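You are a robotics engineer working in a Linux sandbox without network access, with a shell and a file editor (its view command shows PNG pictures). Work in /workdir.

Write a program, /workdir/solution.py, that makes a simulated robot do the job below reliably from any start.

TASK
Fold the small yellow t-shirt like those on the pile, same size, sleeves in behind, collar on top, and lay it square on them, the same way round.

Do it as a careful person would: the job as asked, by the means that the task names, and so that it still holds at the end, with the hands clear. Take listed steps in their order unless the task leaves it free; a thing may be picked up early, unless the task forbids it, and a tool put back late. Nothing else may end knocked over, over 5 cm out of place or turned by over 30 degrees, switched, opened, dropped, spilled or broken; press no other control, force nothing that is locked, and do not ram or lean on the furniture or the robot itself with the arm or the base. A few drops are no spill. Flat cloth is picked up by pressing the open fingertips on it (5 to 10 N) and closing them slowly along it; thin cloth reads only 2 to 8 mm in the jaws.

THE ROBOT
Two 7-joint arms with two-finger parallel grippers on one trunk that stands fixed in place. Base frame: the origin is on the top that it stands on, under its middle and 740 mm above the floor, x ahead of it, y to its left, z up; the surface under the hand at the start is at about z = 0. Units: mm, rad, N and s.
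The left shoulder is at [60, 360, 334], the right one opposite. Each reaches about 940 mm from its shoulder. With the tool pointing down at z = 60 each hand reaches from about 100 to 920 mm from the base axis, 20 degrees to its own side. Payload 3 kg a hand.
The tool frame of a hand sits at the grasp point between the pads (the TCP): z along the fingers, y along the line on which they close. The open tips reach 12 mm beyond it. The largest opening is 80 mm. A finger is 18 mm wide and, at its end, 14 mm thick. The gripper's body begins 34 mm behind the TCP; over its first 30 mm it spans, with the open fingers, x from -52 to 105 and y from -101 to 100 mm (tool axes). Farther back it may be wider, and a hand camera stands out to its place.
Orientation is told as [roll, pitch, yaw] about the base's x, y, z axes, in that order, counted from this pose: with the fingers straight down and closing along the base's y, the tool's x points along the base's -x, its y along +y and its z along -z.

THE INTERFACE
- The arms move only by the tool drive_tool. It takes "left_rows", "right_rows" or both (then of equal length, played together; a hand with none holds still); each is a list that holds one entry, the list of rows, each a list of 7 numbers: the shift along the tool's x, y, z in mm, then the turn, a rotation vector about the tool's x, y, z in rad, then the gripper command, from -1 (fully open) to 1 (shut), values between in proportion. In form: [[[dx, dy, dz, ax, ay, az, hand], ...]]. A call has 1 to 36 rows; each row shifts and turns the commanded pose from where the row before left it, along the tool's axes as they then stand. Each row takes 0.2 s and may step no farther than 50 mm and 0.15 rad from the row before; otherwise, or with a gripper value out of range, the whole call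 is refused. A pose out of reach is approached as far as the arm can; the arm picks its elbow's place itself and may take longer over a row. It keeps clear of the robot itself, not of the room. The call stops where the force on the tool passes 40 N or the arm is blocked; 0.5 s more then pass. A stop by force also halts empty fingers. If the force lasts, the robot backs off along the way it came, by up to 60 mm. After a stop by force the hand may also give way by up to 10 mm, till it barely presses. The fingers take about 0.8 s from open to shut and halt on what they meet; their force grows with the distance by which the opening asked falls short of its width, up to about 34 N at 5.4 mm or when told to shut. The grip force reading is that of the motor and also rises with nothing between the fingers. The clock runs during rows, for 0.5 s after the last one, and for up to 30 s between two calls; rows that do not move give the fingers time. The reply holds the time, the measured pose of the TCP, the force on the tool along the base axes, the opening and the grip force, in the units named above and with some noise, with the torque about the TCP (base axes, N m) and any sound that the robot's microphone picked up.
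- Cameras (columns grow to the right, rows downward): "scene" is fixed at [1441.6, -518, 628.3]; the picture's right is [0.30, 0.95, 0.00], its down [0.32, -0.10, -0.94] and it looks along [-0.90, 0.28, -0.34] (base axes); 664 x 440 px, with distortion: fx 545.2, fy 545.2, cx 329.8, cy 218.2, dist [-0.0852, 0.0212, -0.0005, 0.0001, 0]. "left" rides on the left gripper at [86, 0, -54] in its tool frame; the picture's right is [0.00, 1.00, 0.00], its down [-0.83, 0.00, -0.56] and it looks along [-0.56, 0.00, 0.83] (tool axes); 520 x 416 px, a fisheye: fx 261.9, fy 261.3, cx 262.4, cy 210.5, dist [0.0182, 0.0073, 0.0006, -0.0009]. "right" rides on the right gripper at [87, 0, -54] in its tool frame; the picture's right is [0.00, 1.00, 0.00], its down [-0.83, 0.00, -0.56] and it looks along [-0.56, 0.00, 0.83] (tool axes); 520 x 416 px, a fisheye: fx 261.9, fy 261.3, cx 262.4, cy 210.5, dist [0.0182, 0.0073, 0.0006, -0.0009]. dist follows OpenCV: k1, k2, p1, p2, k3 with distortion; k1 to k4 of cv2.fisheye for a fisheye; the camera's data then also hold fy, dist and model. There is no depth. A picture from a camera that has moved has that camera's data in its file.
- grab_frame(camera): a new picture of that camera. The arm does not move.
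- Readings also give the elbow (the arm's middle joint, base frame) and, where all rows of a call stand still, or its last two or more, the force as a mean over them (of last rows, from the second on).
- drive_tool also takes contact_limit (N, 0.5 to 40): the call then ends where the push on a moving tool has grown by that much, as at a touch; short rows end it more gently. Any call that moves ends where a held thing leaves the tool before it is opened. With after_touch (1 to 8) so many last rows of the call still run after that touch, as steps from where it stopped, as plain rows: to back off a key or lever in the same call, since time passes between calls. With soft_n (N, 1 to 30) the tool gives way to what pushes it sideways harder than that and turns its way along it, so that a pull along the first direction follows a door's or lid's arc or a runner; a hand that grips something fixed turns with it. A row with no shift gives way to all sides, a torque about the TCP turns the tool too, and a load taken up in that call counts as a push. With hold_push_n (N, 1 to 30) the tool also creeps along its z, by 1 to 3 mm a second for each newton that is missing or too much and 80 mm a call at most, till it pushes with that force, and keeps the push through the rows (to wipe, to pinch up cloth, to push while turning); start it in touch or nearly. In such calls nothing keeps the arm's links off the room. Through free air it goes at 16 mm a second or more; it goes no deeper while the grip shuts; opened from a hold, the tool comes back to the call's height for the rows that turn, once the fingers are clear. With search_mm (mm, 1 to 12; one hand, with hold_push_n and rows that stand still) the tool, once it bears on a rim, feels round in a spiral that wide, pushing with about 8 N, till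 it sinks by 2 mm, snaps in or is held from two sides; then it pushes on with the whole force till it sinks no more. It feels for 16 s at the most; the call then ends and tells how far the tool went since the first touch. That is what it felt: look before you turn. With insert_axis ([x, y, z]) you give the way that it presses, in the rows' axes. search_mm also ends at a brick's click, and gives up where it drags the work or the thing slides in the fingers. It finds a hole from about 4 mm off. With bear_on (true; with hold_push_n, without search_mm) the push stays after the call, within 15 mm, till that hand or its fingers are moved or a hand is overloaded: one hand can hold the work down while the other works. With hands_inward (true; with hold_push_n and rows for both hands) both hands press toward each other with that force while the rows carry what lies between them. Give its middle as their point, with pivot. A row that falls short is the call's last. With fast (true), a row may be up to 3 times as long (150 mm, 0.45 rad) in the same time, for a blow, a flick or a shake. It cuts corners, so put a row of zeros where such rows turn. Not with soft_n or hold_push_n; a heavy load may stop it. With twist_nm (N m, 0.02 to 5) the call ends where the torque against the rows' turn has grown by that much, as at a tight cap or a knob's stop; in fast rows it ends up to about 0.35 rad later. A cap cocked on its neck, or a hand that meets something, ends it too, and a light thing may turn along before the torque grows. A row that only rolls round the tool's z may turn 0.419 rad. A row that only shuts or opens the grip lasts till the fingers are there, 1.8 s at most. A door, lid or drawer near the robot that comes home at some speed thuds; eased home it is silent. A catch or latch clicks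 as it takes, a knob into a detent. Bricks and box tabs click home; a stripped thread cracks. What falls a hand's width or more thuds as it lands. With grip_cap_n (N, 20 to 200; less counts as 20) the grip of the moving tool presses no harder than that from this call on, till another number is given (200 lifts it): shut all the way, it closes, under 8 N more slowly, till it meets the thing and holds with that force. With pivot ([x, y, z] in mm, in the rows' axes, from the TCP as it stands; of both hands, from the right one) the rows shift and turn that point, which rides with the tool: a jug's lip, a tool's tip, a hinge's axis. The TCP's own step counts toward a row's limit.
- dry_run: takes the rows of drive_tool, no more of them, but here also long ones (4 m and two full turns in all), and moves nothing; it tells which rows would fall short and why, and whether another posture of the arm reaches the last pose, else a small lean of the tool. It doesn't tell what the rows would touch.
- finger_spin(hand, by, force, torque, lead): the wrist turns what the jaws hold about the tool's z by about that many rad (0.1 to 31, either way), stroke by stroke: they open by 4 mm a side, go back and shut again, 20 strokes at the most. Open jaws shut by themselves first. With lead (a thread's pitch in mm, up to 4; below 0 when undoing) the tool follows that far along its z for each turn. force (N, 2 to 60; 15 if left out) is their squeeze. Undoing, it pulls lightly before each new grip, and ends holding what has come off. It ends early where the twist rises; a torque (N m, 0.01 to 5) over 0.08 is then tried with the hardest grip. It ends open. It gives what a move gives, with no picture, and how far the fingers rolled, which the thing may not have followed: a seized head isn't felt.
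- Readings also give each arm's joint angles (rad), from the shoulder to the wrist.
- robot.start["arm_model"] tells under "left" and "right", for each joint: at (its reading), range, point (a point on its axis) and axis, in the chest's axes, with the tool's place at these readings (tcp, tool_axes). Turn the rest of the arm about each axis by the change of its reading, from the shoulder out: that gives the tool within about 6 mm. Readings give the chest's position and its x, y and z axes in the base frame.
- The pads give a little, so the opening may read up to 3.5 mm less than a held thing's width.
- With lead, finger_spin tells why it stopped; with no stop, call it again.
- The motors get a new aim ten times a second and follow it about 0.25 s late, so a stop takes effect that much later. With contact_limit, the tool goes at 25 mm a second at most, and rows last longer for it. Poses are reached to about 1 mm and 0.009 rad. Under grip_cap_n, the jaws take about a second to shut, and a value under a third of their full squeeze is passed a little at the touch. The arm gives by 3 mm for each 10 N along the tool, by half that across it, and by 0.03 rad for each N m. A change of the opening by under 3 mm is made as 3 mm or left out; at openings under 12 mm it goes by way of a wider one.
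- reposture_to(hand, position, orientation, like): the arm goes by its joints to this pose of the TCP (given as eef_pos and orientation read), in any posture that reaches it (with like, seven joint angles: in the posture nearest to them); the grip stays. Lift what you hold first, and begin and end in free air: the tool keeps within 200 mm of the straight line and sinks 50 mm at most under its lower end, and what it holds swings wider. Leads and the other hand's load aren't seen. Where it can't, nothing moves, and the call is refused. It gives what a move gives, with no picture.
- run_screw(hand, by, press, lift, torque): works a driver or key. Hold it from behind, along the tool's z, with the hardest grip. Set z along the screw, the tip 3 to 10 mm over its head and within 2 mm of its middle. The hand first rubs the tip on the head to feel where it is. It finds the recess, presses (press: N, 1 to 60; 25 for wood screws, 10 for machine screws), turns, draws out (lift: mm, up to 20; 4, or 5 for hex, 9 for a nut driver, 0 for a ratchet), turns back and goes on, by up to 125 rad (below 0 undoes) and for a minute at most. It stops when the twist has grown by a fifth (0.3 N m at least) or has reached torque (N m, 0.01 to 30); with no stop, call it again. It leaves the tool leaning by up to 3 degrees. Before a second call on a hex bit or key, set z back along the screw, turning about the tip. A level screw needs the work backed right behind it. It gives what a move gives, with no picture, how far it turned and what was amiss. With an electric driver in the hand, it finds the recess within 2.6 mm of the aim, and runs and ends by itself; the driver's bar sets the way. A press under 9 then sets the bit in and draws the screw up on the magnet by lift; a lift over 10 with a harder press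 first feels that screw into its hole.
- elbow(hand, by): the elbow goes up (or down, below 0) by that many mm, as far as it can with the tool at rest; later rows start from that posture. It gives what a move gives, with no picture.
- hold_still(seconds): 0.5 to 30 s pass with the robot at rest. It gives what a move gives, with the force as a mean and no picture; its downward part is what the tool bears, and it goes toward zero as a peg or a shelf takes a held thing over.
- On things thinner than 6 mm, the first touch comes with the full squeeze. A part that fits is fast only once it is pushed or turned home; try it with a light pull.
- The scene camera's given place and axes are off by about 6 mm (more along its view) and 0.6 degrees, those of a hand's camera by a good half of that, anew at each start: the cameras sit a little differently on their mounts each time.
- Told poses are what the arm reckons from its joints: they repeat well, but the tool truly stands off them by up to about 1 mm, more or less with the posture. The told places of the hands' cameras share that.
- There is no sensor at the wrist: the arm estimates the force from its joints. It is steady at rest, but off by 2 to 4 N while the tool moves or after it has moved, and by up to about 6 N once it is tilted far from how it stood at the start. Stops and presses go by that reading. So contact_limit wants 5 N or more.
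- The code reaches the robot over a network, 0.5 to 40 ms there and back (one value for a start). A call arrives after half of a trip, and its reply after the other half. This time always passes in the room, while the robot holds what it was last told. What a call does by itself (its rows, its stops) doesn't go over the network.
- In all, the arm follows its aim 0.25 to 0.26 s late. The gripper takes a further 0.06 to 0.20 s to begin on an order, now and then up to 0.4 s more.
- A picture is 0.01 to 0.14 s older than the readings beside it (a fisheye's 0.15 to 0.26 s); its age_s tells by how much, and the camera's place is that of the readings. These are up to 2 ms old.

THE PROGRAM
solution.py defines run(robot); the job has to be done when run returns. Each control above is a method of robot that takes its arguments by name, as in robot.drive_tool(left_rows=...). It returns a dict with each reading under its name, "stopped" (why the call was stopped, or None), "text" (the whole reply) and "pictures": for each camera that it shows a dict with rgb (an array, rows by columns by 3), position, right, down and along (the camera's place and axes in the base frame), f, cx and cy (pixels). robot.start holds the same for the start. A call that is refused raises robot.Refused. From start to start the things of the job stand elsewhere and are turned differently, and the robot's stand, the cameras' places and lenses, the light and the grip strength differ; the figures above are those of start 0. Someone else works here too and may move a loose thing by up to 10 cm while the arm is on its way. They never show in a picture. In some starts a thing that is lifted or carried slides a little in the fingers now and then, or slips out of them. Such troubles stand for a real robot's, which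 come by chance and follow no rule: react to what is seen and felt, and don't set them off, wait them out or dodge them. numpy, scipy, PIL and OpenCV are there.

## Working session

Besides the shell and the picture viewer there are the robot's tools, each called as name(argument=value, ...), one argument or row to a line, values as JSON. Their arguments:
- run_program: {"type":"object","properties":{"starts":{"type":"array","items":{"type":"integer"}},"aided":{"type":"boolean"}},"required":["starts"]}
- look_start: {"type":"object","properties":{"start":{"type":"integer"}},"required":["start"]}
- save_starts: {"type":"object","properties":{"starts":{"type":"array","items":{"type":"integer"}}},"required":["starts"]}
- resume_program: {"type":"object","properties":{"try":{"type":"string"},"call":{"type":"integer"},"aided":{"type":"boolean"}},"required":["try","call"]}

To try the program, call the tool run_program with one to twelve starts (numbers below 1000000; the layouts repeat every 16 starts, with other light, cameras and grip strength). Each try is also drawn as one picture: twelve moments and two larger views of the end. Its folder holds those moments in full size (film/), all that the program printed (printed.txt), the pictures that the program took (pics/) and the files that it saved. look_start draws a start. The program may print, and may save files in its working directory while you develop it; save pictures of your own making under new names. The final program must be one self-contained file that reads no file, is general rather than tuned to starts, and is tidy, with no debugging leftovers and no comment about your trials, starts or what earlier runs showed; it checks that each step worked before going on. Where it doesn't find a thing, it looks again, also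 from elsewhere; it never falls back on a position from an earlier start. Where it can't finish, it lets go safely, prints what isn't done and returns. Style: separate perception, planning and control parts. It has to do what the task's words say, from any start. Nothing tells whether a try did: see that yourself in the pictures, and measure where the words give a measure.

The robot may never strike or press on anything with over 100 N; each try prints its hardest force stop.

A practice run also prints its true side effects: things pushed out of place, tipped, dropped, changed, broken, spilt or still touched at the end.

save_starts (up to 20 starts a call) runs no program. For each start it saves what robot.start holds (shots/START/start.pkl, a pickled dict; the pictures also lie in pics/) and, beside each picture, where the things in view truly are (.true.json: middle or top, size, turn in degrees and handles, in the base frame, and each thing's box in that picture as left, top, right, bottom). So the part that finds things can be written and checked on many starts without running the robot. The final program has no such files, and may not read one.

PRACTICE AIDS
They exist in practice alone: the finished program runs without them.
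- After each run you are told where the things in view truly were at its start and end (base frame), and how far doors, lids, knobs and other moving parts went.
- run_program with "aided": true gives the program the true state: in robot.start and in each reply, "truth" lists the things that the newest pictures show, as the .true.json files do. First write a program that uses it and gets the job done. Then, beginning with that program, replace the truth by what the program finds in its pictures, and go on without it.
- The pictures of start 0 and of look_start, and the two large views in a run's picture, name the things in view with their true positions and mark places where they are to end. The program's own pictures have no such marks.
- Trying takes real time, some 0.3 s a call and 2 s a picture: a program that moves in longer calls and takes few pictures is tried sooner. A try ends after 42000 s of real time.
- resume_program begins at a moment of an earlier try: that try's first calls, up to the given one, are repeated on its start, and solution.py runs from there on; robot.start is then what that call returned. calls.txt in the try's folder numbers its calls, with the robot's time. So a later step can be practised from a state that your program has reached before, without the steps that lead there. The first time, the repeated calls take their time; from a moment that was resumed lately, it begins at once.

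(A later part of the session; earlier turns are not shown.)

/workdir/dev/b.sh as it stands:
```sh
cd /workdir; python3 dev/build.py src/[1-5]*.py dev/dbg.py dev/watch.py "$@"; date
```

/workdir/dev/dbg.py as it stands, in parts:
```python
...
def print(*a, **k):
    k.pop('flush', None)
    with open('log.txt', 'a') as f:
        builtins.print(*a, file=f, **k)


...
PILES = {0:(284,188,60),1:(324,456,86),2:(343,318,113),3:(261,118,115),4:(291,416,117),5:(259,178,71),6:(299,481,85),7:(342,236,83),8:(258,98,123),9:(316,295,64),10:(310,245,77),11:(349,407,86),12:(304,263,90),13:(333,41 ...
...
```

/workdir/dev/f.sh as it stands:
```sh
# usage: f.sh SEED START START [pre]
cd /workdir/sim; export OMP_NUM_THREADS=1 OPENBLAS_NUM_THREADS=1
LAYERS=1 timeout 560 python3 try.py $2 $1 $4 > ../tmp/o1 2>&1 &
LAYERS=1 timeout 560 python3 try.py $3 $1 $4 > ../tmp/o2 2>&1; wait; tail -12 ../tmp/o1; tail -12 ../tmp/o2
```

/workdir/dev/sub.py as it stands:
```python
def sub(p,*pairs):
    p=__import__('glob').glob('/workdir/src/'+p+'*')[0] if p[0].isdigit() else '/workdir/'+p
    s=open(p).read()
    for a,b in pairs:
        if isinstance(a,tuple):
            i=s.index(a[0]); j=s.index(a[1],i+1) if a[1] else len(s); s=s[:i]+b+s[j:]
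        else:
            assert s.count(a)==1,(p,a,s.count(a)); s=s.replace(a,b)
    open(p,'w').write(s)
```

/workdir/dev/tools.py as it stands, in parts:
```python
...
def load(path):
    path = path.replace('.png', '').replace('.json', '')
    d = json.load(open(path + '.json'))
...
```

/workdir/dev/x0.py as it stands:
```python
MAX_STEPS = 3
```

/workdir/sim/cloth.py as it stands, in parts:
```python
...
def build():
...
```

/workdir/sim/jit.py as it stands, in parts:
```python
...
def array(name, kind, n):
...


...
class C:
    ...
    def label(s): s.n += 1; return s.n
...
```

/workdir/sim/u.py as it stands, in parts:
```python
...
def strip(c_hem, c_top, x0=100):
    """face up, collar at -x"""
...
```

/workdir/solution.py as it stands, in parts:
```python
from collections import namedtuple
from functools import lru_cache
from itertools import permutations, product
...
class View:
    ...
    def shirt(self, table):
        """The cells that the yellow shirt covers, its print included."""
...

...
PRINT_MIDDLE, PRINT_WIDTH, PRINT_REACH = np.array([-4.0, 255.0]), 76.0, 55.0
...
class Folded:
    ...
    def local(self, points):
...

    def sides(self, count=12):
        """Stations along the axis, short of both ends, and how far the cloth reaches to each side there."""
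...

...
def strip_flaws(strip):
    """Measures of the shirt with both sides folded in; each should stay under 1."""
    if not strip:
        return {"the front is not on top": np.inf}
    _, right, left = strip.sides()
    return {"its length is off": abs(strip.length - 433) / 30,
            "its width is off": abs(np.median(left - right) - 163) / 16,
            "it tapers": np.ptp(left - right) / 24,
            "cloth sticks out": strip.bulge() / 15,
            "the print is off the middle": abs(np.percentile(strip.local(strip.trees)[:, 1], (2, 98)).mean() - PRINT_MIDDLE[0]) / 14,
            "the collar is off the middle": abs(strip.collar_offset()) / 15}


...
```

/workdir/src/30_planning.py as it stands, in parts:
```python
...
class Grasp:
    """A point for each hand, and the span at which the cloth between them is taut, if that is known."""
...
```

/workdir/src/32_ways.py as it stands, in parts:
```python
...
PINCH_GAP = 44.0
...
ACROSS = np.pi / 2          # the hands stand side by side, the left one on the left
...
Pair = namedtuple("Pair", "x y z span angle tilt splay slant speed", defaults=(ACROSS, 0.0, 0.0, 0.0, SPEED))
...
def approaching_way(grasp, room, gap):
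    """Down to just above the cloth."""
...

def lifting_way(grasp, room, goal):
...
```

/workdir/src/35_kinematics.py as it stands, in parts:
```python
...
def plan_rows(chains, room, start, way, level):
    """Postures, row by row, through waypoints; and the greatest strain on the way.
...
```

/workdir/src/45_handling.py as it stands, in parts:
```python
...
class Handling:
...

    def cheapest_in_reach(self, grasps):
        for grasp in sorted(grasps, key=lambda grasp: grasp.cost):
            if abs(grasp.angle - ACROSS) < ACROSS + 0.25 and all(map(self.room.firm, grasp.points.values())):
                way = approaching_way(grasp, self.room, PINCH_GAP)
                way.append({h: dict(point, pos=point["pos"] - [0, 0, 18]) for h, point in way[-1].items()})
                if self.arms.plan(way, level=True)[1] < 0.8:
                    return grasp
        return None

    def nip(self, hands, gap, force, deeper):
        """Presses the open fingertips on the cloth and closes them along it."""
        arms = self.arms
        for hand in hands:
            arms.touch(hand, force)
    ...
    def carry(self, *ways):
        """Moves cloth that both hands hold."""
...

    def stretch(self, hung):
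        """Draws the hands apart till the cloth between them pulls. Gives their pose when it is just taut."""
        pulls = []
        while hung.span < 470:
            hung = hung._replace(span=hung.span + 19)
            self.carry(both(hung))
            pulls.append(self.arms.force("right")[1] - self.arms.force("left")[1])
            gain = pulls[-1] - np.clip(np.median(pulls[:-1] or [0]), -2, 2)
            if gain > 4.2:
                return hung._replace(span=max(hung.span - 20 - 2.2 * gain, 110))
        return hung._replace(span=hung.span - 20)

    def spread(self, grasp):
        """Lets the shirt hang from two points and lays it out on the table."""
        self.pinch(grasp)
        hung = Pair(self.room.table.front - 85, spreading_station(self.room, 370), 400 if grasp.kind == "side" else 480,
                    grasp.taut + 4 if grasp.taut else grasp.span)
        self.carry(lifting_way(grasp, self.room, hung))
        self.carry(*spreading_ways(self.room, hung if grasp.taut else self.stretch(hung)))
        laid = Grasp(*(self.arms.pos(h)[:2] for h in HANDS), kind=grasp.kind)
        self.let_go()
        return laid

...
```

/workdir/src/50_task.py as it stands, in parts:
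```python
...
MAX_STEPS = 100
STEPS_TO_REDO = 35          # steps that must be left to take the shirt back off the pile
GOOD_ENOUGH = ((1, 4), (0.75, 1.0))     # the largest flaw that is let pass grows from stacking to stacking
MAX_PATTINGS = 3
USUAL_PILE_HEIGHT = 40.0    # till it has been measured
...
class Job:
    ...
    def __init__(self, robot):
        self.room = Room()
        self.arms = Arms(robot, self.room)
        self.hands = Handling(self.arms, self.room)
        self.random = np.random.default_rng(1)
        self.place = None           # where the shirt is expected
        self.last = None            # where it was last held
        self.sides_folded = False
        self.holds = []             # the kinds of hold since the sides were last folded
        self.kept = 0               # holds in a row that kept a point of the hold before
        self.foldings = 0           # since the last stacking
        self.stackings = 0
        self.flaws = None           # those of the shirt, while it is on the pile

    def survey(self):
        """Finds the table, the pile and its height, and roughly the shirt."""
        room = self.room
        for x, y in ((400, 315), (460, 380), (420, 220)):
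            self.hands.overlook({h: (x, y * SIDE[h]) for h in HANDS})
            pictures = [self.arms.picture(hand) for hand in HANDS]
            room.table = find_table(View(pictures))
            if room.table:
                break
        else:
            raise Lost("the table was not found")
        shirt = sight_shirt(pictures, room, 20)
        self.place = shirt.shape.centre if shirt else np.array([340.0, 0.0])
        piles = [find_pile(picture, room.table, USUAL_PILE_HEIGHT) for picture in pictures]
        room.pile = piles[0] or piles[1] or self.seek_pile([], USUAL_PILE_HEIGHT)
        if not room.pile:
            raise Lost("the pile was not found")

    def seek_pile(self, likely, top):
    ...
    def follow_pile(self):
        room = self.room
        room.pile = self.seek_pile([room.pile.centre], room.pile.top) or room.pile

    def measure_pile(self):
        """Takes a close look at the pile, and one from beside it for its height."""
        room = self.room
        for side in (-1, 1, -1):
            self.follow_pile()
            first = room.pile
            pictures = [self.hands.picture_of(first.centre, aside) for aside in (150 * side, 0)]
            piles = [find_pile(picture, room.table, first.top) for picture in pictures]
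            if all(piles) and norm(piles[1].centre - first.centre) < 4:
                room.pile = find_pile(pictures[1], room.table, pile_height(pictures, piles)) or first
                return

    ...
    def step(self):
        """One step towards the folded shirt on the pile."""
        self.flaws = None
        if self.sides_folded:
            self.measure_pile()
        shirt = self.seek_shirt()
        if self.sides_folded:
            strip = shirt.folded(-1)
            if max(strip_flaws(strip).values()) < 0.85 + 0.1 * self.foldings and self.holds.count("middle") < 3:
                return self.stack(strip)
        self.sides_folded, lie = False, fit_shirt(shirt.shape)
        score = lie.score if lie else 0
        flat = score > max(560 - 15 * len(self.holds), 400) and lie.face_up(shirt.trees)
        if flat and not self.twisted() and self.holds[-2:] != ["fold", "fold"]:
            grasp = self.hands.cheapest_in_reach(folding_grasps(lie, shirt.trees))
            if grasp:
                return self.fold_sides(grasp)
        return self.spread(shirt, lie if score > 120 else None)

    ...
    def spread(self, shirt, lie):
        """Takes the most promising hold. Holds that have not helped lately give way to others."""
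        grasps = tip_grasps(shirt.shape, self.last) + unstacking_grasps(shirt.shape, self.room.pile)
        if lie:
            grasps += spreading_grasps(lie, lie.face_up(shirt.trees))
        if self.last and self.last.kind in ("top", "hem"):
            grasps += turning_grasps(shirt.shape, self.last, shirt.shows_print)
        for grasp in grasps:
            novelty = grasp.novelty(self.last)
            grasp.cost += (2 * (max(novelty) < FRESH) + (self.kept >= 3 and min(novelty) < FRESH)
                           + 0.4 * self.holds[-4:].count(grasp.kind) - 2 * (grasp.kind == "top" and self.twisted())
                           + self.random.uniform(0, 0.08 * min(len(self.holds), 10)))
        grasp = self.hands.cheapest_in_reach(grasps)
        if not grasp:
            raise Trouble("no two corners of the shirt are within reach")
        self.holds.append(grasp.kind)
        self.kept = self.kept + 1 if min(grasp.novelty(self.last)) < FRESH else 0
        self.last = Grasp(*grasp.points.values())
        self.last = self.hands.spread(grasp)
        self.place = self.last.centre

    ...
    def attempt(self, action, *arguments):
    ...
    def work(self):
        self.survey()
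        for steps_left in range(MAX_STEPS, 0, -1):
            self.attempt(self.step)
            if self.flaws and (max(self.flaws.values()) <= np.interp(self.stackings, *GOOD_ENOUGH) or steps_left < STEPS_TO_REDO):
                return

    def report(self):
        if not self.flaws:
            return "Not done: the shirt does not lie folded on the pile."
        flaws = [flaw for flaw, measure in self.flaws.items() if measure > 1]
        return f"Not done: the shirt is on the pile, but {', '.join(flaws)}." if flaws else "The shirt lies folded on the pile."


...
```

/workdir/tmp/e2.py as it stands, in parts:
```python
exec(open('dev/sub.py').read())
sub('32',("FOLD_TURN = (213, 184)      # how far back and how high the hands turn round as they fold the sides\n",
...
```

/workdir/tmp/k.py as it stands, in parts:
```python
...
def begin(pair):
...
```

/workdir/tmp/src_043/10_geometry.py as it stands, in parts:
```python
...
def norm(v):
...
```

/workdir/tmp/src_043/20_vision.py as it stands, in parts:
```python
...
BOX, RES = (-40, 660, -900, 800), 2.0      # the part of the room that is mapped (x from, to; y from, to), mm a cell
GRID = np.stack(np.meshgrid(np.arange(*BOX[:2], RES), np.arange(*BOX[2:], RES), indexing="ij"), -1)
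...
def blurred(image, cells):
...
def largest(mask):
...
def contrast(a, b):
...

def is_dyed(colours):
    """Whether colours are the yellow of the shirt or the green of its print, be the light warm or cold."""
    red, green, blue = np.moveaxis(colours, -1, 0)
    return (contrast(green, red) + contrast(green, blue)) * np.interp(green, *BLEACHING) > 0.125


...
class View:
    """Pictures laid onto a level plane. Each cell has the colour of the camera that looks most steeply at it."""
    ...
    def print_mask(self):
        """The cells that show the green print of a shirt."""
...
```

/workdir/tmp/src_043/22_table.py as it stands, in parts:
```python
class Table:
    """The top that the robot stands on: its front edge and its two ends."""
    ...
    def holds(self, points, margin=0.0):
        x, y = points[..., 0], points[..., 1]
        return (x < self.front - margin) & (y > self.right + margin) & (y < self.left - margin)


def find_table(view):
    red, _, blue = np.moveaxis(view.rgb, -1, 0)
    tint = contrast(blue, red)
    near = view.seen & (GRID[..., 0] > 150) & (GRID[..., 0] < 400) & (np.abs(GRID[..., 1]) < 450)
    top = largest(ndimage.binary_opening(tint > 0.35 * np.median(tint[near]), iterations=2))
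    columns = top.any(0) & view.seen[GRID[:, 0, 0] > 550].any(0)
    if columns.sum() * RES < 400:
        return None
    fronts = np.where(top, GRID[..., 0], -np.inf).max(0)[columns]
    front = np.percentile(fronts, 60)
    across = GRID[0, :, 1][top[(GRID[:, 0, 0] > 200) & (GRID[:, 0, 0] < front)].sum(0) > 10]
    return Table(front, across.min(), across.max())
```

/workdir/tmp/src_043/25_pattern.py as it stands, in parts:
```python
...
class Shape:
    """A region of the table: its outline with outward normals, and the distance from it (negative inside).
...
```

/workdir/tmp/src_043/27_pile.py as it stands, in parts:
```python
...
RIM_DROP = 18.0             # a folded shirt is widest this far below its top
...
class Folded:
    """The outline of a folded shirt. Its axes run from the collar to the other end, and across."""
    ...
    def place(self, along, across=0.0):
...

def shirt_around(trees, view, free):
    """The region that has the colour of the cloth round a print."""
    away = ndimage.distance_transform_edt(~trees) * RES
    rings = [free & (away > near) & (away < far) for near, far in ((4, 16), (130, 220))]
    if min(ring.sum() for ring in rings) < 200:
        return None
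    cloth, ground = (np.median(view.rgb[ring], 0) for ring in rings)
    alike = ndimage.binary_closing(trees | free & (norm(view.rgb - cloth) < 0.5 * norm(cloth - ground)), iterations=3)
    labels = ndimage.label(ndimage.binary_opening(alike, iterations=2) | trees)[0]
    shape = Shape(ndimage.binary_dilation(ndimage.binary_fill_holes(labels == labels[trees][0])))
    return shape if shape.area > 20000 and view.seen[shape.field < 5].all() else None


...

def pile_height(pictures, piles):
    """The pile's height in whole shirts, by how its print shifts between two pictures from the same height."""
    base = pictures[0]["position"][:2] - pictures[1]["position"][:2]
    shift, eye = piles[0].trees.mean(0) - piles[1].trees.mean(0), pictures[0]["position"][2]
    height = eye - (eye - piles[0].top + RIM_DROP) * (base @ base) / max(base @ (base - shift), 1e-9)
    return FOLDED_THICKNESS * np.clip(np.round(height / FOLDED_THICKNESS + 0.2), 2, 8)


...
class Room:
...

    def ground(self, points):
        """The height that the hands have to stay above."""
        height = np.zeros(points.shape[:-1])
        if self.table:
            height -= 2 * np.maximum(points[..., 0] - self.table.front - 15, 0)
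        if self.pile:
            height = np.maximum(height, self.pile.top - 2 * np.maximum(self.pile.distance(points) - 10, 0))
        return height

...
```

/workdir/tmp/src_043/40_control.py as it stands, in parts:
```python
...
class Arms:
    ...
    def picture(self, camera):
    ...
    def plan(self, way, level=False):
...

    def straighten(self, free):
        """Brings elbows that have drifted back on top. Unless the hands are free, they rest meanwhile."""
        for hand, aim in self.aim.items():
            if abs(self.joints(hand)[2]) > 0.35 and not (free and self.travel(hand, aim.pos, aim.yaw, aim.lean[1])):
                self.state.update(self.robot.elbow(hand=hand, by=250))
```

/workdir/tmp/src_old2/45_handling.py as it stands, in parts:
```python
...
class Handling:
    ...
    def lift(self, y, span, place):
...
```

View /workdir/tmp/a.png

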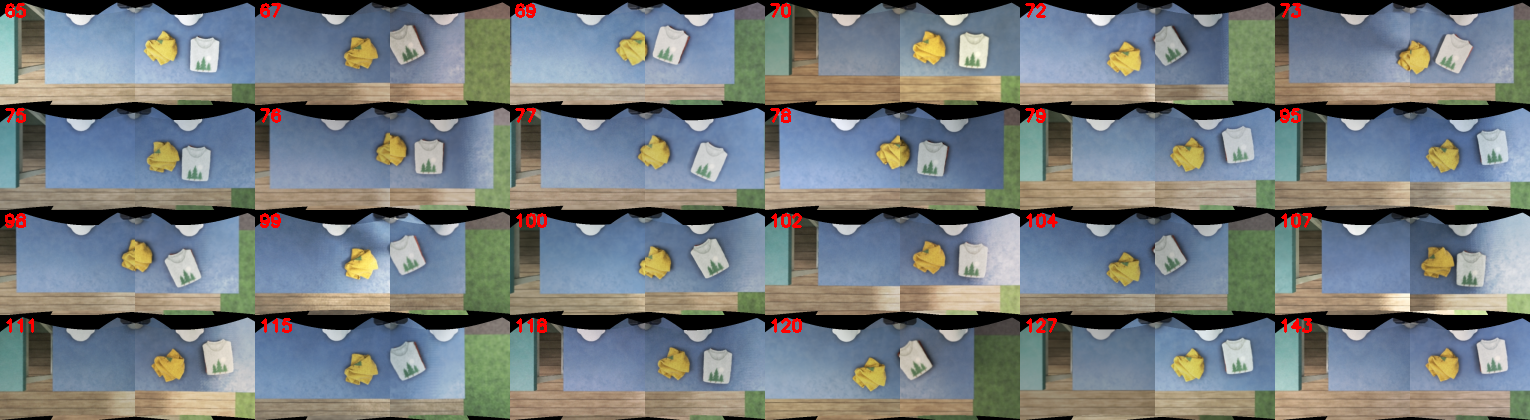

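```bash
cd /workdir && cat > tmp/e3.py <<'EOF'
exec(open('dev/sub.py').read())
sub('22',("iterations=2))\n","iterations=2) | near)\n"),
("def find_table",'''    def extend(self, points):
        """Takes in points that are known to be on it, where glare has hidden it."""
        self.right, self.left = min(self.right, points[:, 1].min() - 50), max(self.left, points[:, 1].max() + 50)


def find_table'''),("self.left - margin)\n\n\n","self.left - margin)\n\n"))
sub('20',("def is_dyed",'''def hue(colours):
    return contrast(colours[..., [0, 2]], colours[..., [1]])


def is_dyed'''))
sub('27',(("def shirt_around","def pile_height"),'''def shirts_around(trees, view, free):
    """Regions that have the colour of the cloth round a print. The strictest in hue keep glare on the table out."""
    away = ndimage.distance_transform_edt(~trees) * RES
    rings = [free & (away > near) & (away < far) for near, far in ((8, 20), (130, 220))]
    if min(ring.sum() for ring in rings) < 200:
        return
    cloth, ground = (np.median(view.rgb[ring], 0) for ring in rings)
    alike = ndimage.binary_closing(trees | free & (norm(view.rgb - cloth) < 0.5 * norm(cloth - ground)), iterations=3)
    stain = norm(hue(blurred(view.rgb, 1.0)) - hue(cloth))
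    for limit in (np.inf, 0.04, 0.025, 0.017, 0.012):
        labels = ndimage.label(ndimage.binary_opening(alike & ((stain < limit) | (away < 10)), iterations=2) | trees)[0]
        region = alike & ndimage.binary_dilation(ndimage.binary_fill_holes(labels == labels[trees][0]), iterations=2)
        shape = Shape(ndimage.binary_dilation(ndimage.binary_fill_holes(largest(region))))
        if shape.area > 20000 and view.seen[shape.field < 5].all():
            yield shape


def find_pile(picture, table, top):
    """The pile's top shirt, if its top is at the given height."""
    view, eye = View([picture], top - RIM_DROP), picture["position"]
    behind = eye[0] + (GRID[..., 0] - eye[0]) * eye[2] / (eye[2] - top)
    free = view.seen & (behind < table.front - 6) & (GRID[..., 0] > 40) & (contrast(view.rgb[..., 0], view.rgb[..., 2]) < 0.2)
    labels = ndimage.label(ndimage.binary_closing(view.print_mask() & free, iterations=3))[0]
    areas, piles = np.bincount(labels.ravel()) * RES ** 2, []
    for trees in (labels == label for label in np.flatnonzero((areas > 1200) & (areas < 9000))):
        piles += [Folded(shape, GRID[trees].mean(0) - shape.centre, GRID[trees], top) for shape in shirts_around(trees, view, free)]
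    piles = [pile for pile in piles if pile.fill > 0.85 and 1.1 < pile.length / pile.width < 1.35]
    return next((pile for pile in piles if pile.fill > max(other.fill for other in piles) - 0.015), None)


'''))
EOF
python3 tmp/e3.py; cat > tmp/p4.py <<'EOF'
exec(open('/workdir/dev/off.py').read())
exec([l for l in open('/workdir/dev/dbg.py') if l.startswith('PILES')][0])
import time
new=find_pile; G=dict(globals()); exec(open('/workdir/tmp/src_043/27_pile.py').read(),G); old=G['find_pile']
R=[]; t0=time.time()
for s,f in pickle.load(open('/workdir/tmp/piles.pkl','rb')):
    p=ld(f); c=PILES[s%16]; T=Table(466 if s%16 in(6,15) else 512,-900,800)
    a=new(p,T,42); b=old(p,Table(T.front,-900,{3:495,8:495,0:595,5:595}.get(s%16,690 if s%16 in(2,7,9,10,12,14) else 798)),42)
    m=lambda q:[q.length,q.width,100*q.fill,*(q.centre-c[:2]),np.degrees(q.angle)+90-c[2]] if q else [np.nan]*6
    R.append(m(a)+m(b))
    if not a or not b or abs(a.width-184)>5 or abs(a.length-224)>6 or norm(a.centre-b.centre)>2: print(s,round(p['position'][1]-c[1]),np.round(m(a)),np.round(m(b)))
print(np.nanmean(R,0).round(1),np.nanstd(R,0).round(1),(time.time()-t0)/len(R))
EOF
python3 tmp/p4.py
```

```text
99 195 [228. 190.  93.  -0.  -3.   1.] [228. 190.  93.  -0.  -3.   1.]
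111 -228 [227. 183.  92.   8.   7.   1.] [nan nan nan nan nan nan]
107 -93 [224. 188.  89.   3.  -4.  -1.] [225. 169.  86.   2. -15.  -1.]
107 -158 [223. 190.  88.   4.   1.   1.] [224. 168.  88.   3. -11.  -0.]
107 -159 [226. 188.  93.   4.   1.   1.] [nan nan nan nan nan nan]
107 140 [225. 191.  92.   4. -10.   0.] [225. 191.  93.   4. -10.   0.]
102 -167 [221. 187.  92.  -3.   1.   1.] [nan nan nan nan nan nan]
102 -231 [221. 187.  92.  -2.   2.   1.] [223. 169.  85.  -3.  -7.   1.]
95 -228 [224. 186.  93.   6.   6.   2.] [nan nan nan nan nan nan]
95 -151 [227. 186.  92.   7.   3.   2.] [nan nan nan nan nan nan]
57 -152 [224. 188.  92.   1.   3.   1.] [nan nan nan nan nan nan]
54 148 [225. 189.  92.  -2.  -4.  -0.] [225. 189.  92.  -2.  -4.  -0.]
35 -4 [225. 184.  88.   1.   1.   2.] [nan nan nan nan nan nan]
35 -151 [228. 186.  89.   1.   7.   2.] [nan nan nan nan nan nan]
40 -9 [227. 183.  88.  -1.  -1.   0.] [nan nan nan nan nan nan]
40 -157 [nan nan nan nan nan nan] [nan nan nan nan nan nan]
8 217 [226. 190.  92.   5.  -2.   1.] [225. 190.  92.   6.  -2.   1.]
8 -147 [229. 186.  92.   6.   7.   2.] [nan nan nan nan nan nan]
18 159 [228. 191.  93.   2.  -8.   0.] [228. 192.  93.   2.  -8.   0.]
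[224.7 185.5  93.    1.4  -0.9   0.9 224.5 185.3  93.2   1.5  -1.3   0.9] [2.  1.9 1.1 3.3 4.3 0.8 2.  2.8 1.1 3.3 4.4 0.8] 0.2735131618079789
```

```bash
cd /workdir && cat > tmp/e4.py <<'EOF'
exec(open('dev/sub.py').read())
sub('27',("    def ground(self, points):",'''    def note_pile(self, pile):
        if pile:
            self.pile = pile
            self.table.extend(pile.shape.edge)

    def ground(self, points):'''))
sub('50',("room.pile = piles[0] or piles[1] or self.seek_pile([], USUAL_PILE_HEIGHT)","room.note_pile(piles[0] or piles[1] or self.seek_pile([], USUAL_PILE_HEIGHT))"),
("room.pile = self.seek_pile([room.pile.centre], room.pile.top) or room.pile","room.note_pile(self.seek_pile([room.pile.centre], room.pile.top))"),
("room.pile = find_pile(pictures[1], room.table, pile_height(pictures, piles)) or first","room.note_pile(find_pile(pictures[1], room.table, pile_height(pictures, piles)))"))
EOF
python3 tmp/e4.py; cat > tmp/k14.py <<'EOF'
exec(open('/workdir/tmp/k3.py').read())
for k in (3,8,5,1,6,11,13,15):
  c=PILES[k]; front=466 if k in (6,15) else 512
  p=room.pile; p.centre=np.array(c[:2],float); p.angle=np.radians(c[2]-90); room.table=Table(front,-900,800)
  pts=[(a,b) for a in (-75,0,75) for b in (-62,62)]; o=[]
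  for l,r in permutations(pts,2):
    g=Grasp(p.place(*l),p.place(*r))
    if g.span<110 or abs(g.angle-ACROSS)>ACROSS+.25: continue
    way=approaching_way(g,room,44); way.append({h: dict(point,pos=point["pos"]-[0,0,18]) for h,point in way[-1].items()})
    rows,s=plan_rows(ch,room,begin(Pair(np.clip(c[0],340,380),min(c[1],470),430,260)),way,True)
    o.append((s,'%.1f %d,%d/%d,%d'%(s,*np.sign(l),*np.sign(r))))
  print(k,*[t for s,t in sorted(o)[:7]],sep=' | ')
EOF
python3 tmp/k14.py; grep -B8 -A3 "arms cannot" runs/044_start104/log.txt | cut -c1-170;  grep -B8 -A3 "fell short" runs/044_start127/log.txt | cut -c1-330
```

```text
3 | 0.2 1,-1/-1,-1 | 0.4 1,1/-1,1 | 0.9 1,1/0,-1 | 1.0 1,1/1,-1 | 1.1 1,1/-1,-1 | 1.2 0,1/-1,-1 | 1.3 -1,1/1,-1
8 | 0.2 1,-1/-1,-1 | 0.4 1,-1/-1,1 | 0.4 1,1/-1,1 | 0.9 1,1/-1,-1 | 1.0 1,1/0,-1 | 1.0 0,1/-1,-1 | 1.2 0,1/0,-1
5 | 0.6 1,1/0,-1 | 0.6 1,1/1,-1 | 0.6 1,1/-1,-1 | 0.8 0,1/-1,-1 | 1.3 0,1/0,-1 | 1.3 0,1/1,-1 | 1.5 -1,1/1,-1
1 | 0.2 1,1/1,-1 | 0.4 0,1/1,-1 | 0.6 -1,1/0,-1 | 0.6 0,1/0,-1 | 0.8 1,1/0,-1 | 1.2 -1,1/1,-1 | 1.2 1,-1/-1,-1
6 | 0.8 1,1/1,-1 | 0.8 0,1/1,-1 | 0.8 -1,1/0,-1 | 0.9 -1,1/1,-1 | 1.2 1,-1/-1,-1 | 1.4 0,1/0,-1 | 1.6 1,1/0,-1
11 | 0.1 1,1/1,-1 | 0.2 0,1/0,-1 | 0.3 1,1/0,-1 | 0.6 0,1/1,-1 | 0.7 1,1/-1,-1 | 0.7 1,-1/-1,-1 | 1.0 0,1/-1,-1
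13 | 0.2 1,1/1,-1 | 0.3 0,1/1,-1 | 0.5 1,1/0,-1 | 0.6 -1,1/0,-1 | 0.7 0,1/0,-1 | 0.8 -1,1/1,-1 | 1.0 1,1/-1,-1
15 | 1.1 1,1/1,-1 | 1.3 -1,1/0,-1 | 1.5 0,1/0,-1 | 2.0 0,1/1,-1 | 2.4 1,1/0,-1 | 4.3 1,-1/-1,-1 | 4.4 -1,1/-1,-1
   nip #457 t=1002.1 real=6797 l: [358, 80, 65] F[3.7, 2.6, 5.5] w6.7 r: [165, 97, 63] F[-1.4, 0.5, 2.3] w2.0
   nip #461 t=1007.9 real=6863 r: [164, 98, 62] F[-1.7, -0.7, -0.1] w2.0
   stretched 210 pulls 0.6,3.2,11.6 #465 t=1017.9 real=6935 l: [433, -206, 480] F[2.2, -6.0, 0.3] w3.6 r: [432, -454, 480] F[-0.5, 5.6, -0.1] w1.4
   ~ plan 1.42  r q3 25/26 [ 245. -436.   24.] [ 1.1 -1.  -1.9  2.9 -1.4  1.2 -1. ]
   ~ plan 1.40  r q3 25/26 [ 245. -436.   30.] [ 1.1 -1.  -1.9  2.9 -1.3  1.3 -0.9]
   ~ plan 1.40  r q3 25/26 [ 270. -436.   30.] [ 1.1 -1.  -1.9  2.8 -1.3  1.2 -1. ]
   ~ plan 1.34  r q3 24/25 [ 270. -436.   50.] [ 1.2 -1.  -1.8  2.8 -1.2  1.4 -0.9]
   ~ plan 1.28  r q3 22/23 [ 325. -436.   60.] [ 1.3 -1.  -1.8  2.7 -1.2  1.3 -0.9]
Letting go because the arms cannot follow the way safely
   putdown pulls  #465 t=1017.9 real=6936 l: [433, -206, 480] F[2.2, -6.0, 0.3] w3.6 r: [432, -454, 480] F[-0.5, 5.6, -0.1] w1.4
   let go #468 t=1024.6 real=6979 l: [358, -28, 46] F[1.6, -0.3, 1.3] w3.6 r: [359, -293, 239] F[-2.3, -1.1, -0.9] w44.2
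LOOK 30 #477 t=1036.9 real=6998
   ~ plan 0.92  r stretch 31/32 [325. 500.  74.] [ 1.3  1.5 -0.2  0.5  0.9  0.6 -1. ]
   ~ plan 0.86  r stretch 28/29 [325. 500.  74.] [ 1.3  1.5 -0.2  0.5  1.   0.6 -1. ]
   SWING 8
   ~ plan 0.97  r trunk 13/34 [147. 473. 262.] [ 1.3  1.1  0.   0.8  1.2  1.3 -0.5]
   ~ plan 0.89  r stretch 28/29 [325. 500.  74.] [ 1.3  1.5 -0.2  0.5  1.   0.6 -1.1]
   let go #120 t=289.0 real=2265 l: [321, 585, 74] F[2.0, -1.3, 2.6] w6.5 r: [324, 498, 74] F[-1.7, -1.2, 0.4] w5.3
   !! short #121 {'left': ([349.0, 590.0, 194.0], [345.0, 589.0, 94.0], [-0.2, 0.5, -0.6, 2.2, 0.3, 1.4, -2.2]), 'right': ([353.0, 504.0, 194.0], [344.0, 501.0, 88.0], [1.1, 1.6, 0.5, 0.4, 0.1, 0.4, -0.9])}
       ['right hand out of reach, approached as far as the arm can: row 4 (row 4: the arm is stretched; short by 7.0 mm and 0.035 rad)', "left joints allow a turn about the tool's z of: [1.571, -4.887]", "right joints allow a turn about the tool's z of: [2.967, -2.793]"]
Letting go because a move fell short
   putdown pulls  #121 t=290.3 real=2284 l: [345, 589, 94] F[1.7, -0.5, 1.5] w30.4 r: [344, 501, 88] F[-0.9, -2.1, -0.5] w30.4
   let go #121 t=290.3 real=2284 l: [345, 589, 94] F[1.7, -0.5, 1.5] w30.4 r: [344, 501, 88] F[-0.9, -2.1, -0.5] w30.4
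   RELIEF 42/48@-64,-63 w188 cr96
```

```bash
cd /workdir && grep -l "no two corners" runs/*/log.txt; cat > tmp/e5.py <<'EOF'
exec(open('dev/sub.py').read())
sub('45',(("    def cheapest_in_reach","    def nip"),'''    def cheapest_in_reach(self, grasps):
        """The cheapest grasp that the arms reach with ease, else the easiest of those that they just reach."""
        best, least = None, 1.15
        for grasp in sorted(grasps, key=lambda grasp: grasp.cost):
            if least > 0.8 and abs(grasp.angle - ACROSS) < ACROSS + 0.25 and all(map(self.room.firm, grasp.points.values())):
                way = approaching_way(grasp, self.room, PINCH_GAP)
                way.append({h: dict(point, pos=point["pos"] - [0, 0, 18]) for h, point in way[-1].items()})
                strain = self.arms.plan(way, level=True)[1]
                if strain < least:
                    best, least = grasp, strain
        return best

'''),
("""        self.carry(lifting_way(grasp, self.room, hung))
        self.carry(*spreading_ways""","""        self.lift(grasp, hung)
        self.carry(*spreading_ways"""),
("""        self.carry(lifting_way(grasp, self.room, hung))
        self.carry(folding_way""","""        self.lift(grasp, hung)
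        self.carry(folding_way"""),
("    def stretch(self, hung):",'''    def lift(self, grasp, hung):
        self.carry(lifting_way(grasp, self.room, hung))
        self.arms.straighten(free=False, drift=0.9)

    def stretch(self, hung):'''))
sub('40',("def straighten(self, free):","def straighten(self, free, drift=0.35):"),("[2]) > 0.35 and","[2]) > drift and"))
sub('50',("""        self.flaws = None
        if self.sides_folded:""","        if self.sides_folded:"),
("        self.last = Grasp(*grasp.points.values())\n","        self.last, self.flaws = Grasp(*grasp.points.values()), None\n"),
(("        for steps_left in range","    def report"),'''        for steps in range(MAX_STEPS):
            self.attempt(self.step)
            allowed = np.interp(max(self.stackings, steps / STEPS_A_STACKING), *GOOD_ENOUGH)
            if self.flaws and (max(self.flaws.values()) <= allowed or steps + 2 * STEPS_A_STACKING > MAX_STEPS):
                return

'''),
("STEPS_TO_REDO = 35          # steps that must be left to take the shirt back off the pile\n","STEPS_A_STACKING = 16       # what it usually takes to bring the shirt onto the pile\n"))
EOF
python3 tmp/e5.py; cat src/25_pattern.py; cat dev/build.py
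```

```text
runs/024_start8/log.txt
runs/044_start102/log.txt


# ---------------------------------------------------------------- perception: the shirt's pattern

HALF_PATTERN = np.array([(0, 0), (155, 0), (152, 244), (188, 236), (239, 306), (148, 380), (62, 411), (51, 420),
                         (32, 408), (0, 403)], float)       # across from the middle line, up from the hem
PATTERN = np.vstack([HALF_PATTERN, HALF_PATTERN[-2:0:-1] * [-1, 1]])
CHEST = np.array([0.0, 220.0])
PRINT_MIDDLE, PRINT_WIDTH, PRINT_REACH = np.array([-4.0, 255.0]), 76.0, 55.0
BY_CREASE = 24.0            # this near a crease, both layers can be pinched as one
SHIFTS = np.mgrid[-36:37:3, -36:37:3].reshape(2, -1).T.astype(float)


def mirrored(points, origin, normal):
    """Folds the points that lie beyond a line back over it."""
    return points - 2 * np.maximum((points - origin) @ normal, 0)[..., None] * normal


class Shape:
    """A region of the table: its outline with outward normals, and the distance from it (negative inside).
    Beyond x = front the region may go on unseen."""

    def __init__(self, mask, front=np.inf, origin=None, step=7.0):
        self.mask, self.front = mask, front
        self.origin = np.array([BOX[0], BOX[2]], float) if origin is None else origin
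        ring = max(cv2.findContours(mask.astype(np.uint8), cv2.RETR_EXTERNAL, cv2.CHAIN_APPROX_NONE)[0], key=len)
        ring = ndimage.gaussian_filter1d(ring[:, 0, ::-1] * RES + self.origin, 1.0, axis=0, mode="wrap")
        if cross2(ring, np.roll(ring, -1, 0)).sum() < 0:
            ring = ring[::-1]
        run = np.r_[0, np.cumsum(norm(np.roll(ring, -1, 0) - ring))]
        along = np.linspace(0, run[-1], max(int(run[-1] / step), 8), endpoint=False)
        self.edge = np.column_stack([np.interp(along, run[:-1], ring[:, k]) for k in (0, 1)])
        self.normals = turned(unit(np.roll(self.edge, -1, 0) - np.roll(self.edge, 1, 0)), -np.pi / 2)
        self.step = step
        outside, inside = (cv2.distanceTransform(m.astype(np.uint8), cv2.DIST_L2, 5) for m in (~mask, mask))
        self.field = RES * np.where(mask, 0.5 - inside, outside - 0.5)
        self.slope = unit(np.dstack(np.gradient(cv2.GaussianBlur(self.field, (0, 0), 2.0))))
        self.points = np.argwhere(mask) * RES + self.origin
        self.sparse = np.argwhere(mask[::7, ::7]) * 7 * RES + self.origin
        self.area = len(self.points) * RES ** 2
        self.centre = self.points.mean(0)

    def cells(self, points):
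        cell = np.clip(np.round((points - self.origin) / RES).astype(int), 0, np.array(self.mask.shape) - 1)
        return cell[..., 0], cell[..., 1]

    def distance(self, points):
        return self.field[self.cells(np.minimum(points, [self.front - 4, np.inf]))]

    def agreement(self, points, normals, slack=7.0):
        """How well each point, with its normal, lies on the outline (0 to 1)."""
        cells = self.cells(points)
        facing = np.clip(((self.slope[cells] * normals).sum(-1) - 0.8) / 0.15, 0, 1)
        return facing * np.exp(-(self.field[cells] / slack) ** 2) * (points[..., 0] < self.front - 6)

    def inward(self, point, reach=45.0):
        return unit(self.points[norm(self.points - point) < reach].mean(0) - point)

    def sharpness(self, reach=40.0):
        """For each point of the outline: 0 where it runs straight, towards 1 at a tip."""
        covered = (norm(self.edge[:, None] - self.points[::3]) < reach).sum(1) * 3 * RES ** 2
        return 1 - covered / (np.pi * reach ** 2 / 2)

    def creases(self, count=3):
        """The longest straight stretches of the hull, as (point, outward normal)."""
        hull = cv2.approxPolyDP(cv2.convexHull(self.edge.astype(np.float32)), 14, True)[:, 0].astype(float)
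        sides = np.roll(hull, -1, 0) - hull
        lines = []
        for k in np.argsort(-norm(sides) * (hull[:, 0] + sides[:, 0] / 2 < self.front - 10))[:count]:
            normal = unit(perp(sides[k]))
            normal *= np.sign(normal @ (hull[k] + sides[k] / 2 - self.centre))
            share = (self.edge - hull[k]) @ sides[k] / (sides[k] @ sides[k])
            depth = ((self.edge - hull[k]) @ normal)[(share > 0.1) & (share < 0.9) & (self.normals @ normal > 0.5)]
            lines.append((hull[k] + normal * (4 + (np.median(depth) if len(depth) else 0)), normal))
        return lines


def pattern_shape():
    origin = np.array([-400.0, -180.0])
    mask = np.zeros((400, 400), np.uint8)
    cv2.fillPoly(mask, [np.round((PATTERN - origin)[:, ::-1] / RES * 8).astype(np.int32)], 1, shift=3)
    return Shape(mask > 0, origin=origin)


SHIRT = pattern_shape()


class Lie:
    """How the shirt lies: the place of its pattern, and the line along which a part is folded back."""

    def __init__(self, shape, angle, chest, crease):
        self.shape, self.angle, self.chest, self.crease = shape, angle, chest, crease
        origin, normal = crease
        spread, normals = self.spread(SHIRT.edge), turned(SHIRT.normals, angle)
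        self.beyond = (spread - origin) @ normal
        flap = self.beyond > 0
        self.edge = mirrored(spread, origin, normal)
        self.normals = normals - 2 * (flap * (normals @ normal))[:, None] * normal
        self.seen = shape.agreement(self.edge, self.normals, np.where(flap, 12.0, 7.0)) * (np.abs(self.beyond) > 12)
        body = self.spread(SHIRT.sparse)
        self.flap_share = np.mean((body - origin) @ normal > 0)
        self.missing = np.clip((shape.distance(mirrored(body, origin, normal)) - 4) / 12, 0, 1).mean()
        extra = np.minimum(SHIRT.distance(self.pattern(shape.sparse)), SHIRT.distance(self.pattern(self.image(shape.sparse))))
        self.extra = np.clip((extra - 4) / 12, 0, 1).sum() / len(SHIRT.sparse)
        self.score = SHIRT.step * (self.seen * np.where(flap, 0.4, 1.0)).sum() - 1500 * self.missing - 5000 * self.extra

    def spread(self, pattern_points):
        return self.chest + turned(np.asarray(pattern_points, float) - CHEST, self.angle)

    def pattern(self, points):
        return CHEST + turned(points - self.chest, -self.angle)

    def image(self, points):
        origin, normal = self.crease
        return points - 2 * ((points - origin) @ normal)[..., None] * normal

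    def clearance(self, pattern_points):
        """How far points of the pattern lie from the cloth on the other side of the crease (negative: upon it)."""
        return SHIRT.distance(self.pattern(self.image(self.spread(pattern_points))))

    @lru_cache(maxsize=32)
    def locate(self, mark):
        """Where a mark of the pattern lies, by the outline round it, and how well that outline fits (0 to 1)
        in the direction where it fits worst. A mark that lies upon other cloth has no fit."""
        origin, normal = self.crease
        beyond = (self.spread(mark) - origin) @ normal
        place = mirrored(self.spread(mark), origin, normal)
        weights = np.exp(-(norm(SHIRT.edge - mark) / 90) ** 2)
        near = ((weights > 0.02) & ((self.beyond > 0) == (beyond > BY_CREASE)) & (self.clearance(SHIRT.edge) > -6)
                & (self.edge[:, 0] < self.shape.front - 10))
        free = 1.0 if abs(beyond) < BY_CREASE else min(self.clearance(mark) / BY_CREASE, 1.0)
        if weights[near].sum() < 7 or free <= 0:
            return place, 0.0
        weights, normals = weights[near] / weights[near].sum(), self.normals[near]
        angles = np.radians(np.arange(-20, 21, 4))[:, None, None]
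        shares = weights * self.shape.agreement(place + SHIFTS[:, None] + turned(self.edge[near] - place, angles),
                                                turned(normals, angles), 6.0)
        ratings = shares.sum(-1) - (norm(SHIFTS) / 100) ** 2 - 0.5 * angles[..., 0] ** 2
        best = np.unravel_index(np.argmax(ratings), ratings.shape)
        found, sought = (normals.T * w @ normals + 0.01 * np.eye(2) for w in (shares[best], weights))
        place = place + SHIFTS[best[1]]
        lack = max(self.shape.distance(place) + 11, 0)
        fit = free * np.linalg.eigvals(np.linalg.solve(sought, found)).real.min()
        return place - lack * self.shape.slope[self.shape.cells(place)] * (place[0] < self.shape.front - 15), fit * (lack < 25)

    def draped(self, a, b):
        """Whether folded-back cloth lies across the line between two marks, so that it would stay hanging on it."""
        line = np.linspace(a, b, 12)
        beyond = (self.spread(line) - self.crease[0]) @ self.crease[1]
        return np.any((beyond < -BY_CREASE) & (self.clearance(line) < -10))

    def face_up(self, trees):
        """Whether points of the print show where only the part that is not folded back can bear them."""
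        here, there = ((np.abs(self.pattern(points) - PRINT_MIDDLE) < PRINT_REACH).all(-1)
                       for points in (trees, self.image(trees)))
        return np.sum(here & ~there) * RES ** 2 >= 150


def pattern_places(shape, count=40):
    """Places of the pattern that share much of their outline with a shape: by votes, then refined."""
    angles, cell, size = np.radians(np.arange(0, 360, 5)), 10.0, 80
    votes = np.zeros((len(angles), size, size), np.float32)
    for k, angle in enumerate(angles):
        mine, theirs = np.nonzero((shape.normals @ turned(SHIRT.normals, angle).T > 0.95)
                                  & (shape.edge[:, :1] < shape.front - 6))
        shift = shape.edge[mine] - turned(SHIRT.edge - CHEST, angle)[theirs] - shape.centre
        index = np.clip(np.round(shift / cell).astype(int) + size // 2, 0, size - 1)
        votes[k] = np.bincount(index[:, 0] * size + index[:, 1], minlength=size * size).reshape(size, size)
    votes = ndimage.gaussian_filter(votes, (0.4, 0.7, 0.7), mode="wrap")
    peaks = np.argwhere((votes == ndimage.maximum_filter(votes, 3, mode="wrap")) & (votes > 2))
    peaks = peaks[np.argsort(-votes[tuple(peaks.T)])[:3 * count]]
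    angle, chest = angles[peaks[:, 0]], shape.centre + (peaks[:, 1:] - size // 2) * cell
    for slack in (14.0, 12.0, 9.0, 7.0, 7.0):
        arm, normals = turned(SHIRT.edge - CHEST, angle[:, None]), turned(SHIRT.normals, angle[:, None])
        weight = shape.agreement(chest[:, None] + arm, normals, slack)
        rows = np.dstack([normals, cross2(arm, normals) / 200])
        step = np.linalg.solve(np.einsum("nk,nki,nkj->nij", weight, rows, rows) + 0.3 * np.eye(3),
                               -np.einsum("nk,nki->ni", weight * shape.distance(chest[:, None] + arm), rows)[..., None])
        chest, angle = chest + step[:, :2, 0], angle + step[:, 2, 0] / 200
    covered = (shape.distance(chest[:, None] + turned(SHIRT.sparse - CHEST, angle[:, None])) < 4).mean(1)
    best = np.argsort(-(SHIRT.step * weight.sum(1) + 1000 * covered))[:count]
    return zip(angle[best], chest[best])


def fit_shirt(shape):
    creases = shape.creases()
    lies = [Lie(shape, angle, chest, crease) for angle, chest in pattern_places(shape) for crease in creases]
    return max(lies, key=lambda lie: lie.score, default=None)
import sys, json, pickle
model = json.dumps(pickle.load(open('/workdir/shots/0/start.pkl', 'rb'))['arm_model'])
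open('/workdir/solution.py', 'w').write(''.join(open(f).read() for f in sys.argv[1:]).replace('MODELHERE', model))
compile(open('/workdir/solution.py').read(), 's', 'exec')
```

```bash
cd /workdir && cat > tmp/e6.py <<'EOF'
exec(open('dev/sub.py').read())
sub('10',("from collections import namedtuple\n",'''"""Folds the yellow t-shirt like those on the pile and lays it square on them.

The hands' cameras find the table, the pile and the shirt. The shirt is hung from two points and drawn over the
table's edge till it lies flat and face up. One sweep then folds both sides, with the sleeves, in behind. The strip
is lifted by its middle, which folds it in half, laid on the pile collar to collar, patted flat and measured.
What is not neat is taken up again.

The parts: geometry, perception, planning, control, and the task that ties them together.
"""
from collections import namedtuple
'''))
EOF
python3 tmp/e6.py; cat > dev/final.sh <<'EOF'
cd /workdir; python3 dev/build.py src/[1-5]*.py; python3 - <<'P'
import ast,re,collections
s=open('/workdir/solution.py').read(); t=ast.parse(s); words=collections.Counter(re.findall(r'\w+',s)); names=set()
for n in ast.walk(t):
    if isinstance(n,(ast.FunctionDef,ast.ClassDef)): names.add(n.name)
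    if isinstance(n,ast.Name) and isinstance(n.ctx,ast.Store): names.add(n.id)
    if isinstance(n,ast.Attribute) and isinstance(n.ctx,ast.Store): names.add(n.attr)
    if isinstance(n,ast.arg): names.add(n.arg)
    if isinstance(n,ast.alias): names.add(n.asname or n.name)
    if isinstance(n,ast.ExceptHandler) and n.name: names.add(n.name)
import builtins
print('unused',[n for n in names if words[n]<2],'undefined',{n.id for n in ast.walk(t) if isinstance(n,ast.Name)}-names-set(dir(builtins)),'lines',s.count('\n'),'longest',max(map(len,s.split('\n'))))
P
md5sum solution.py; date
EOF
bash dev/b.sh dev/x0.py && timeout 500 bash dev/f.sh 1 6 2>&1 | tail -4; bash dev/final.sh; sed -n '/^MAX_STEPS/,$p' solution.py | sed -n '1,12p;66,100p;168,200p'
```

```text
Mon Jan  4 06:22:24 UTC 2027
Not done: the shirt does not lie folded on the pile. real 6
calls 41 time 79 real 6
Not done: the shirt does not lie folded on the pile. real 6
calls 49 time 82 real 6
unused ['flap_share'] undefined set() lines 1557 longest 133
fb09fe9dbeb6f474d7293ab1b9d2e50e  solution.py
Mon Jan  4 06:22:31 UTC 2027
MAX_STEPS = 100
STEPS_A_STACKING = 16       # what it usually takes to bring the shirt onto the pile
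GOOD_ENOUGH = ((1, 4), (0.75, 1.0))     # the largest flaw that is let pass grows from stacking to stacking
MAX_PATTINGS = 3
USUAL_PILE_HEIGHT = 40.0    # till it has been measured


class Lost(Exception):
    """Something that the job needs cannot be found."""


class Job:
            if all(piles) and norm(piles[1].centre - first.centre) < 4:
                room.note_pile(find_pile(pictures[1], room.table, pile_height(pictures, piles)))
                return

    def sight(self, place):
        """Looks at a place with both hands, and keeps track of the pile meanwhile."""
        pictures = self.hands.look(place)
        if pile_has_moved(pictures, self.room.pile):
            self.follow_pile()
            pictures = self.hands.look(place)
        return sight_shirt(pictures, self.room, 10 if self.sides_folded else 4)

    def seek_shirt(self):
        for place in [self.place] + [(340, y) for y in (0, -400, 400)]:
            shirt = self.sight(place)
            if shirt and not shirt.whole:
                shirt = self.sight(shirt.shape.centre)
            if shirt:
                self.place = shirt.shape.centre
                return shirt
        raise Lost("the yellow shirt was not found on the table")

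    def step(self):
        """One step towards the folded shirt on the pile."""
        if self.sides_folded:
            self.measure_pile()
        shirt = self.seek_shirt()
        if self.sides_folded:
            strip = shirt.folded(-1)
            if max(strip_flaws(strip).values()) < 0.85 + 0.1 * self.foldings and self.holds.count("middle") < 3:
                return self.stack(strip)
        self.sides_folded, lie = False, fit_shirt(shirt.shape)
        score = lie.score if lie else 0
        flat = score > max(560 - 15 * len(self.holds), 400) and lie.face_up(shirt.trees)
        if flat and not self.twisted() and self.holds[-2:] != ["fold", "fold"]:
        for _ in range(2):
            print("Letting go because", trouble)
            try:
                return self.hands.put_down()
            except Trouble as further:
                trouble = further

    def work(self):
        self.survey()
        for steps in range(MAX_STEPS):
            self.attempt(self.step)
            allowed = np.interp(max(self.stackings, steps / STEPS_A_STACKING), *GOOD_ENOUGH)
            if self.flaws and (max(self.flaws.values()) <= allowed or steps + 2 * STEPS_A_STACKING > MAX_STEPS):
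                return

    def report(self):
        if not self.flaws:
            return "Not done: the shirt does not lie folded on the pile."
        flaws = [flaw for flaw, measure in self.flaws.items() if measure > 1]
        return f"Not done: the shirt is on the pile, but {', '.join(flaws)}." if flaws else "The shirt lies folded on the pile."


def run(robot):
    job = Job(robot)
    try:
        job.work()
    except (Lost, Trouble, robot.Refused) as reason:
        job.recover(reason)
    print(job.report())
```

```bash
cd /workdir && cat > tmp/e7.py <<'EOF'
exec(open('dev/sub.py').read())
sub('25',("        self.flap_share = np.mean((body - origin) @ normal > 0)\n",""))
sub('27',("""    for trees in (labels == label for label in np.flatnonzero((areas > 1200) & (areas < 9000))):
        piles += [Folded(shape, GRID[trees].mean(0) - shape.centre, GRID[trees], top) for shape in shirts_around(trees, view, free)]
""","""    for label in np.flatnonzero((areas > 1200) & (areas < 9000)):
        trees, shapes = GRID[labels == label], shirts_around(labels == label, view, free)
        piles += [Folded(shape, trees.mean(0) - shape.centre, trees, top) for shape in shapes]
"""))
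sub('28',("""    _, right, left = strip.sides()
""","""    _, right, left = strip.sides()
    print_middle = np.percentile(strip.local(strip.trees)[:, 1], (2, 98)).mean()
"""),("abs(np.percentile(strip.local(strip.trees)[:, 1], (2, 98)).mean() - PRINT_MIDDLE[0])","abs(print_middle - PRINT_MIDDLE[0])"))
EOF
python3 tmp/e7.py; bash dev/final.sh; python3 tmp/p4.py | tail -1; cp solution.py tmp/final_045.py; cp -r src tmp/src_045
```

```text
unused [] undefined set() lines 1558 longest 132
eb74bea76208eeedecef91cb46ee65d6  solution.py
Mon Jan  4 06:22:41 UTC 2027
[224.7 185.5  93.    1.4  -0.9   0.9 224.5 185.3  93.2   1.5  -1.3   0.9] [2.  1.9 1.1 3.3 4.3 0.8 2.  2.8 1.1 3.3 4.4 0.8] 0.2797690947121436
```

run_program(
  starts=[111,201],
)

```text
start 111: the program ran to its end; ended at 354 s after 171 calls; force stops 0; side effects: none; picture: runs/045_start111/film.png
truly, at the start (base frame, mm): small yellow t-shirt middle [296.0, 238.0, 22.0], its own corners (two of the hem, then the upper outer ends) [[352.0, 239.0, 3.0], [290.0, 234.0, 2.0], [291.0, 308.0, 1.0], [291.0, 115.0, 2.0]], the middle of its top edge [240.0, 224.0, 2.0], 22% lying open; folded white t-shirt middle [237.0, 542.0, 31.0], turned 98.0 degrees; folded red t-shirt middle [224.0, 543.0, 10.0], turned 95.0 degrees
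truly, at the end (base frame, mm): small yellow t-shirt middle [249.0, 538.0, 56.0], its own corners (two of the hem, then the upper outer ends) [[159.0, 468.0, 43.0], [193.0, 549.0, 48.0], [197.0, 529.0, 44.0], [193.0, 574.0, 64.0]], the middle of its top edge [157.0, 523.0, 43.0], 27% lying open; folded white t-shirt middle [238.0, 542.0, 31.0], turned 98.0 degrees; folded red t-shirt middle [224.0, 543.0, 10.0], turned 95.0 degrees
Letting go because a move fell short
The shirt lies folded on the pile.

start 201: the program ran to its end; ended at 476 s after 217 calls; force stops 0; side effects: none; picture: runs/045_start201/film.png
truly, at the start (base frame, mm): small yellow t-shirt middle [344.0, 44.0, 22.0], its own corners (two of the hem, then the upper outer ends) [[397.0, 63.0, 3.0], [340.0, 39.0, 2.0], [318.0, 109.0, 1.0], [377.0, -74.0, 2.0]], the middle of its top edge [295.0, 14.0, 2.0], 22% lying open; folded white t-shirt middle [316.0, 295.0, 31.0], turned 64.0 degrees; folded red t-shirt middle [312.0, 302.0, 10.0], turned 62.0 degrees
truly, at the end (base frame, mm): small yellow t-shirt middle [322.0, 283.0, 53.0], its own corners (two of the hem, then the upper outer ends) [[213.0, 300.0, 49.0], [266.0, 323.0, 58.0], [250.0, 267.0, 60.0], [297.0, 274.0, 50.0]], the middle of its top edge [218.0, 322.0, 43.0], 28% lying open; folded white t-shirt middle [316.0, 295.0, 31.0], turned 64.0 degrees; folded red t-shirt middle [312.0, 302.0, 10.0], turned 62.0 degrees
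Letting go because the arms cannot follow the way safely
The shirt lies folded on the pile.
```

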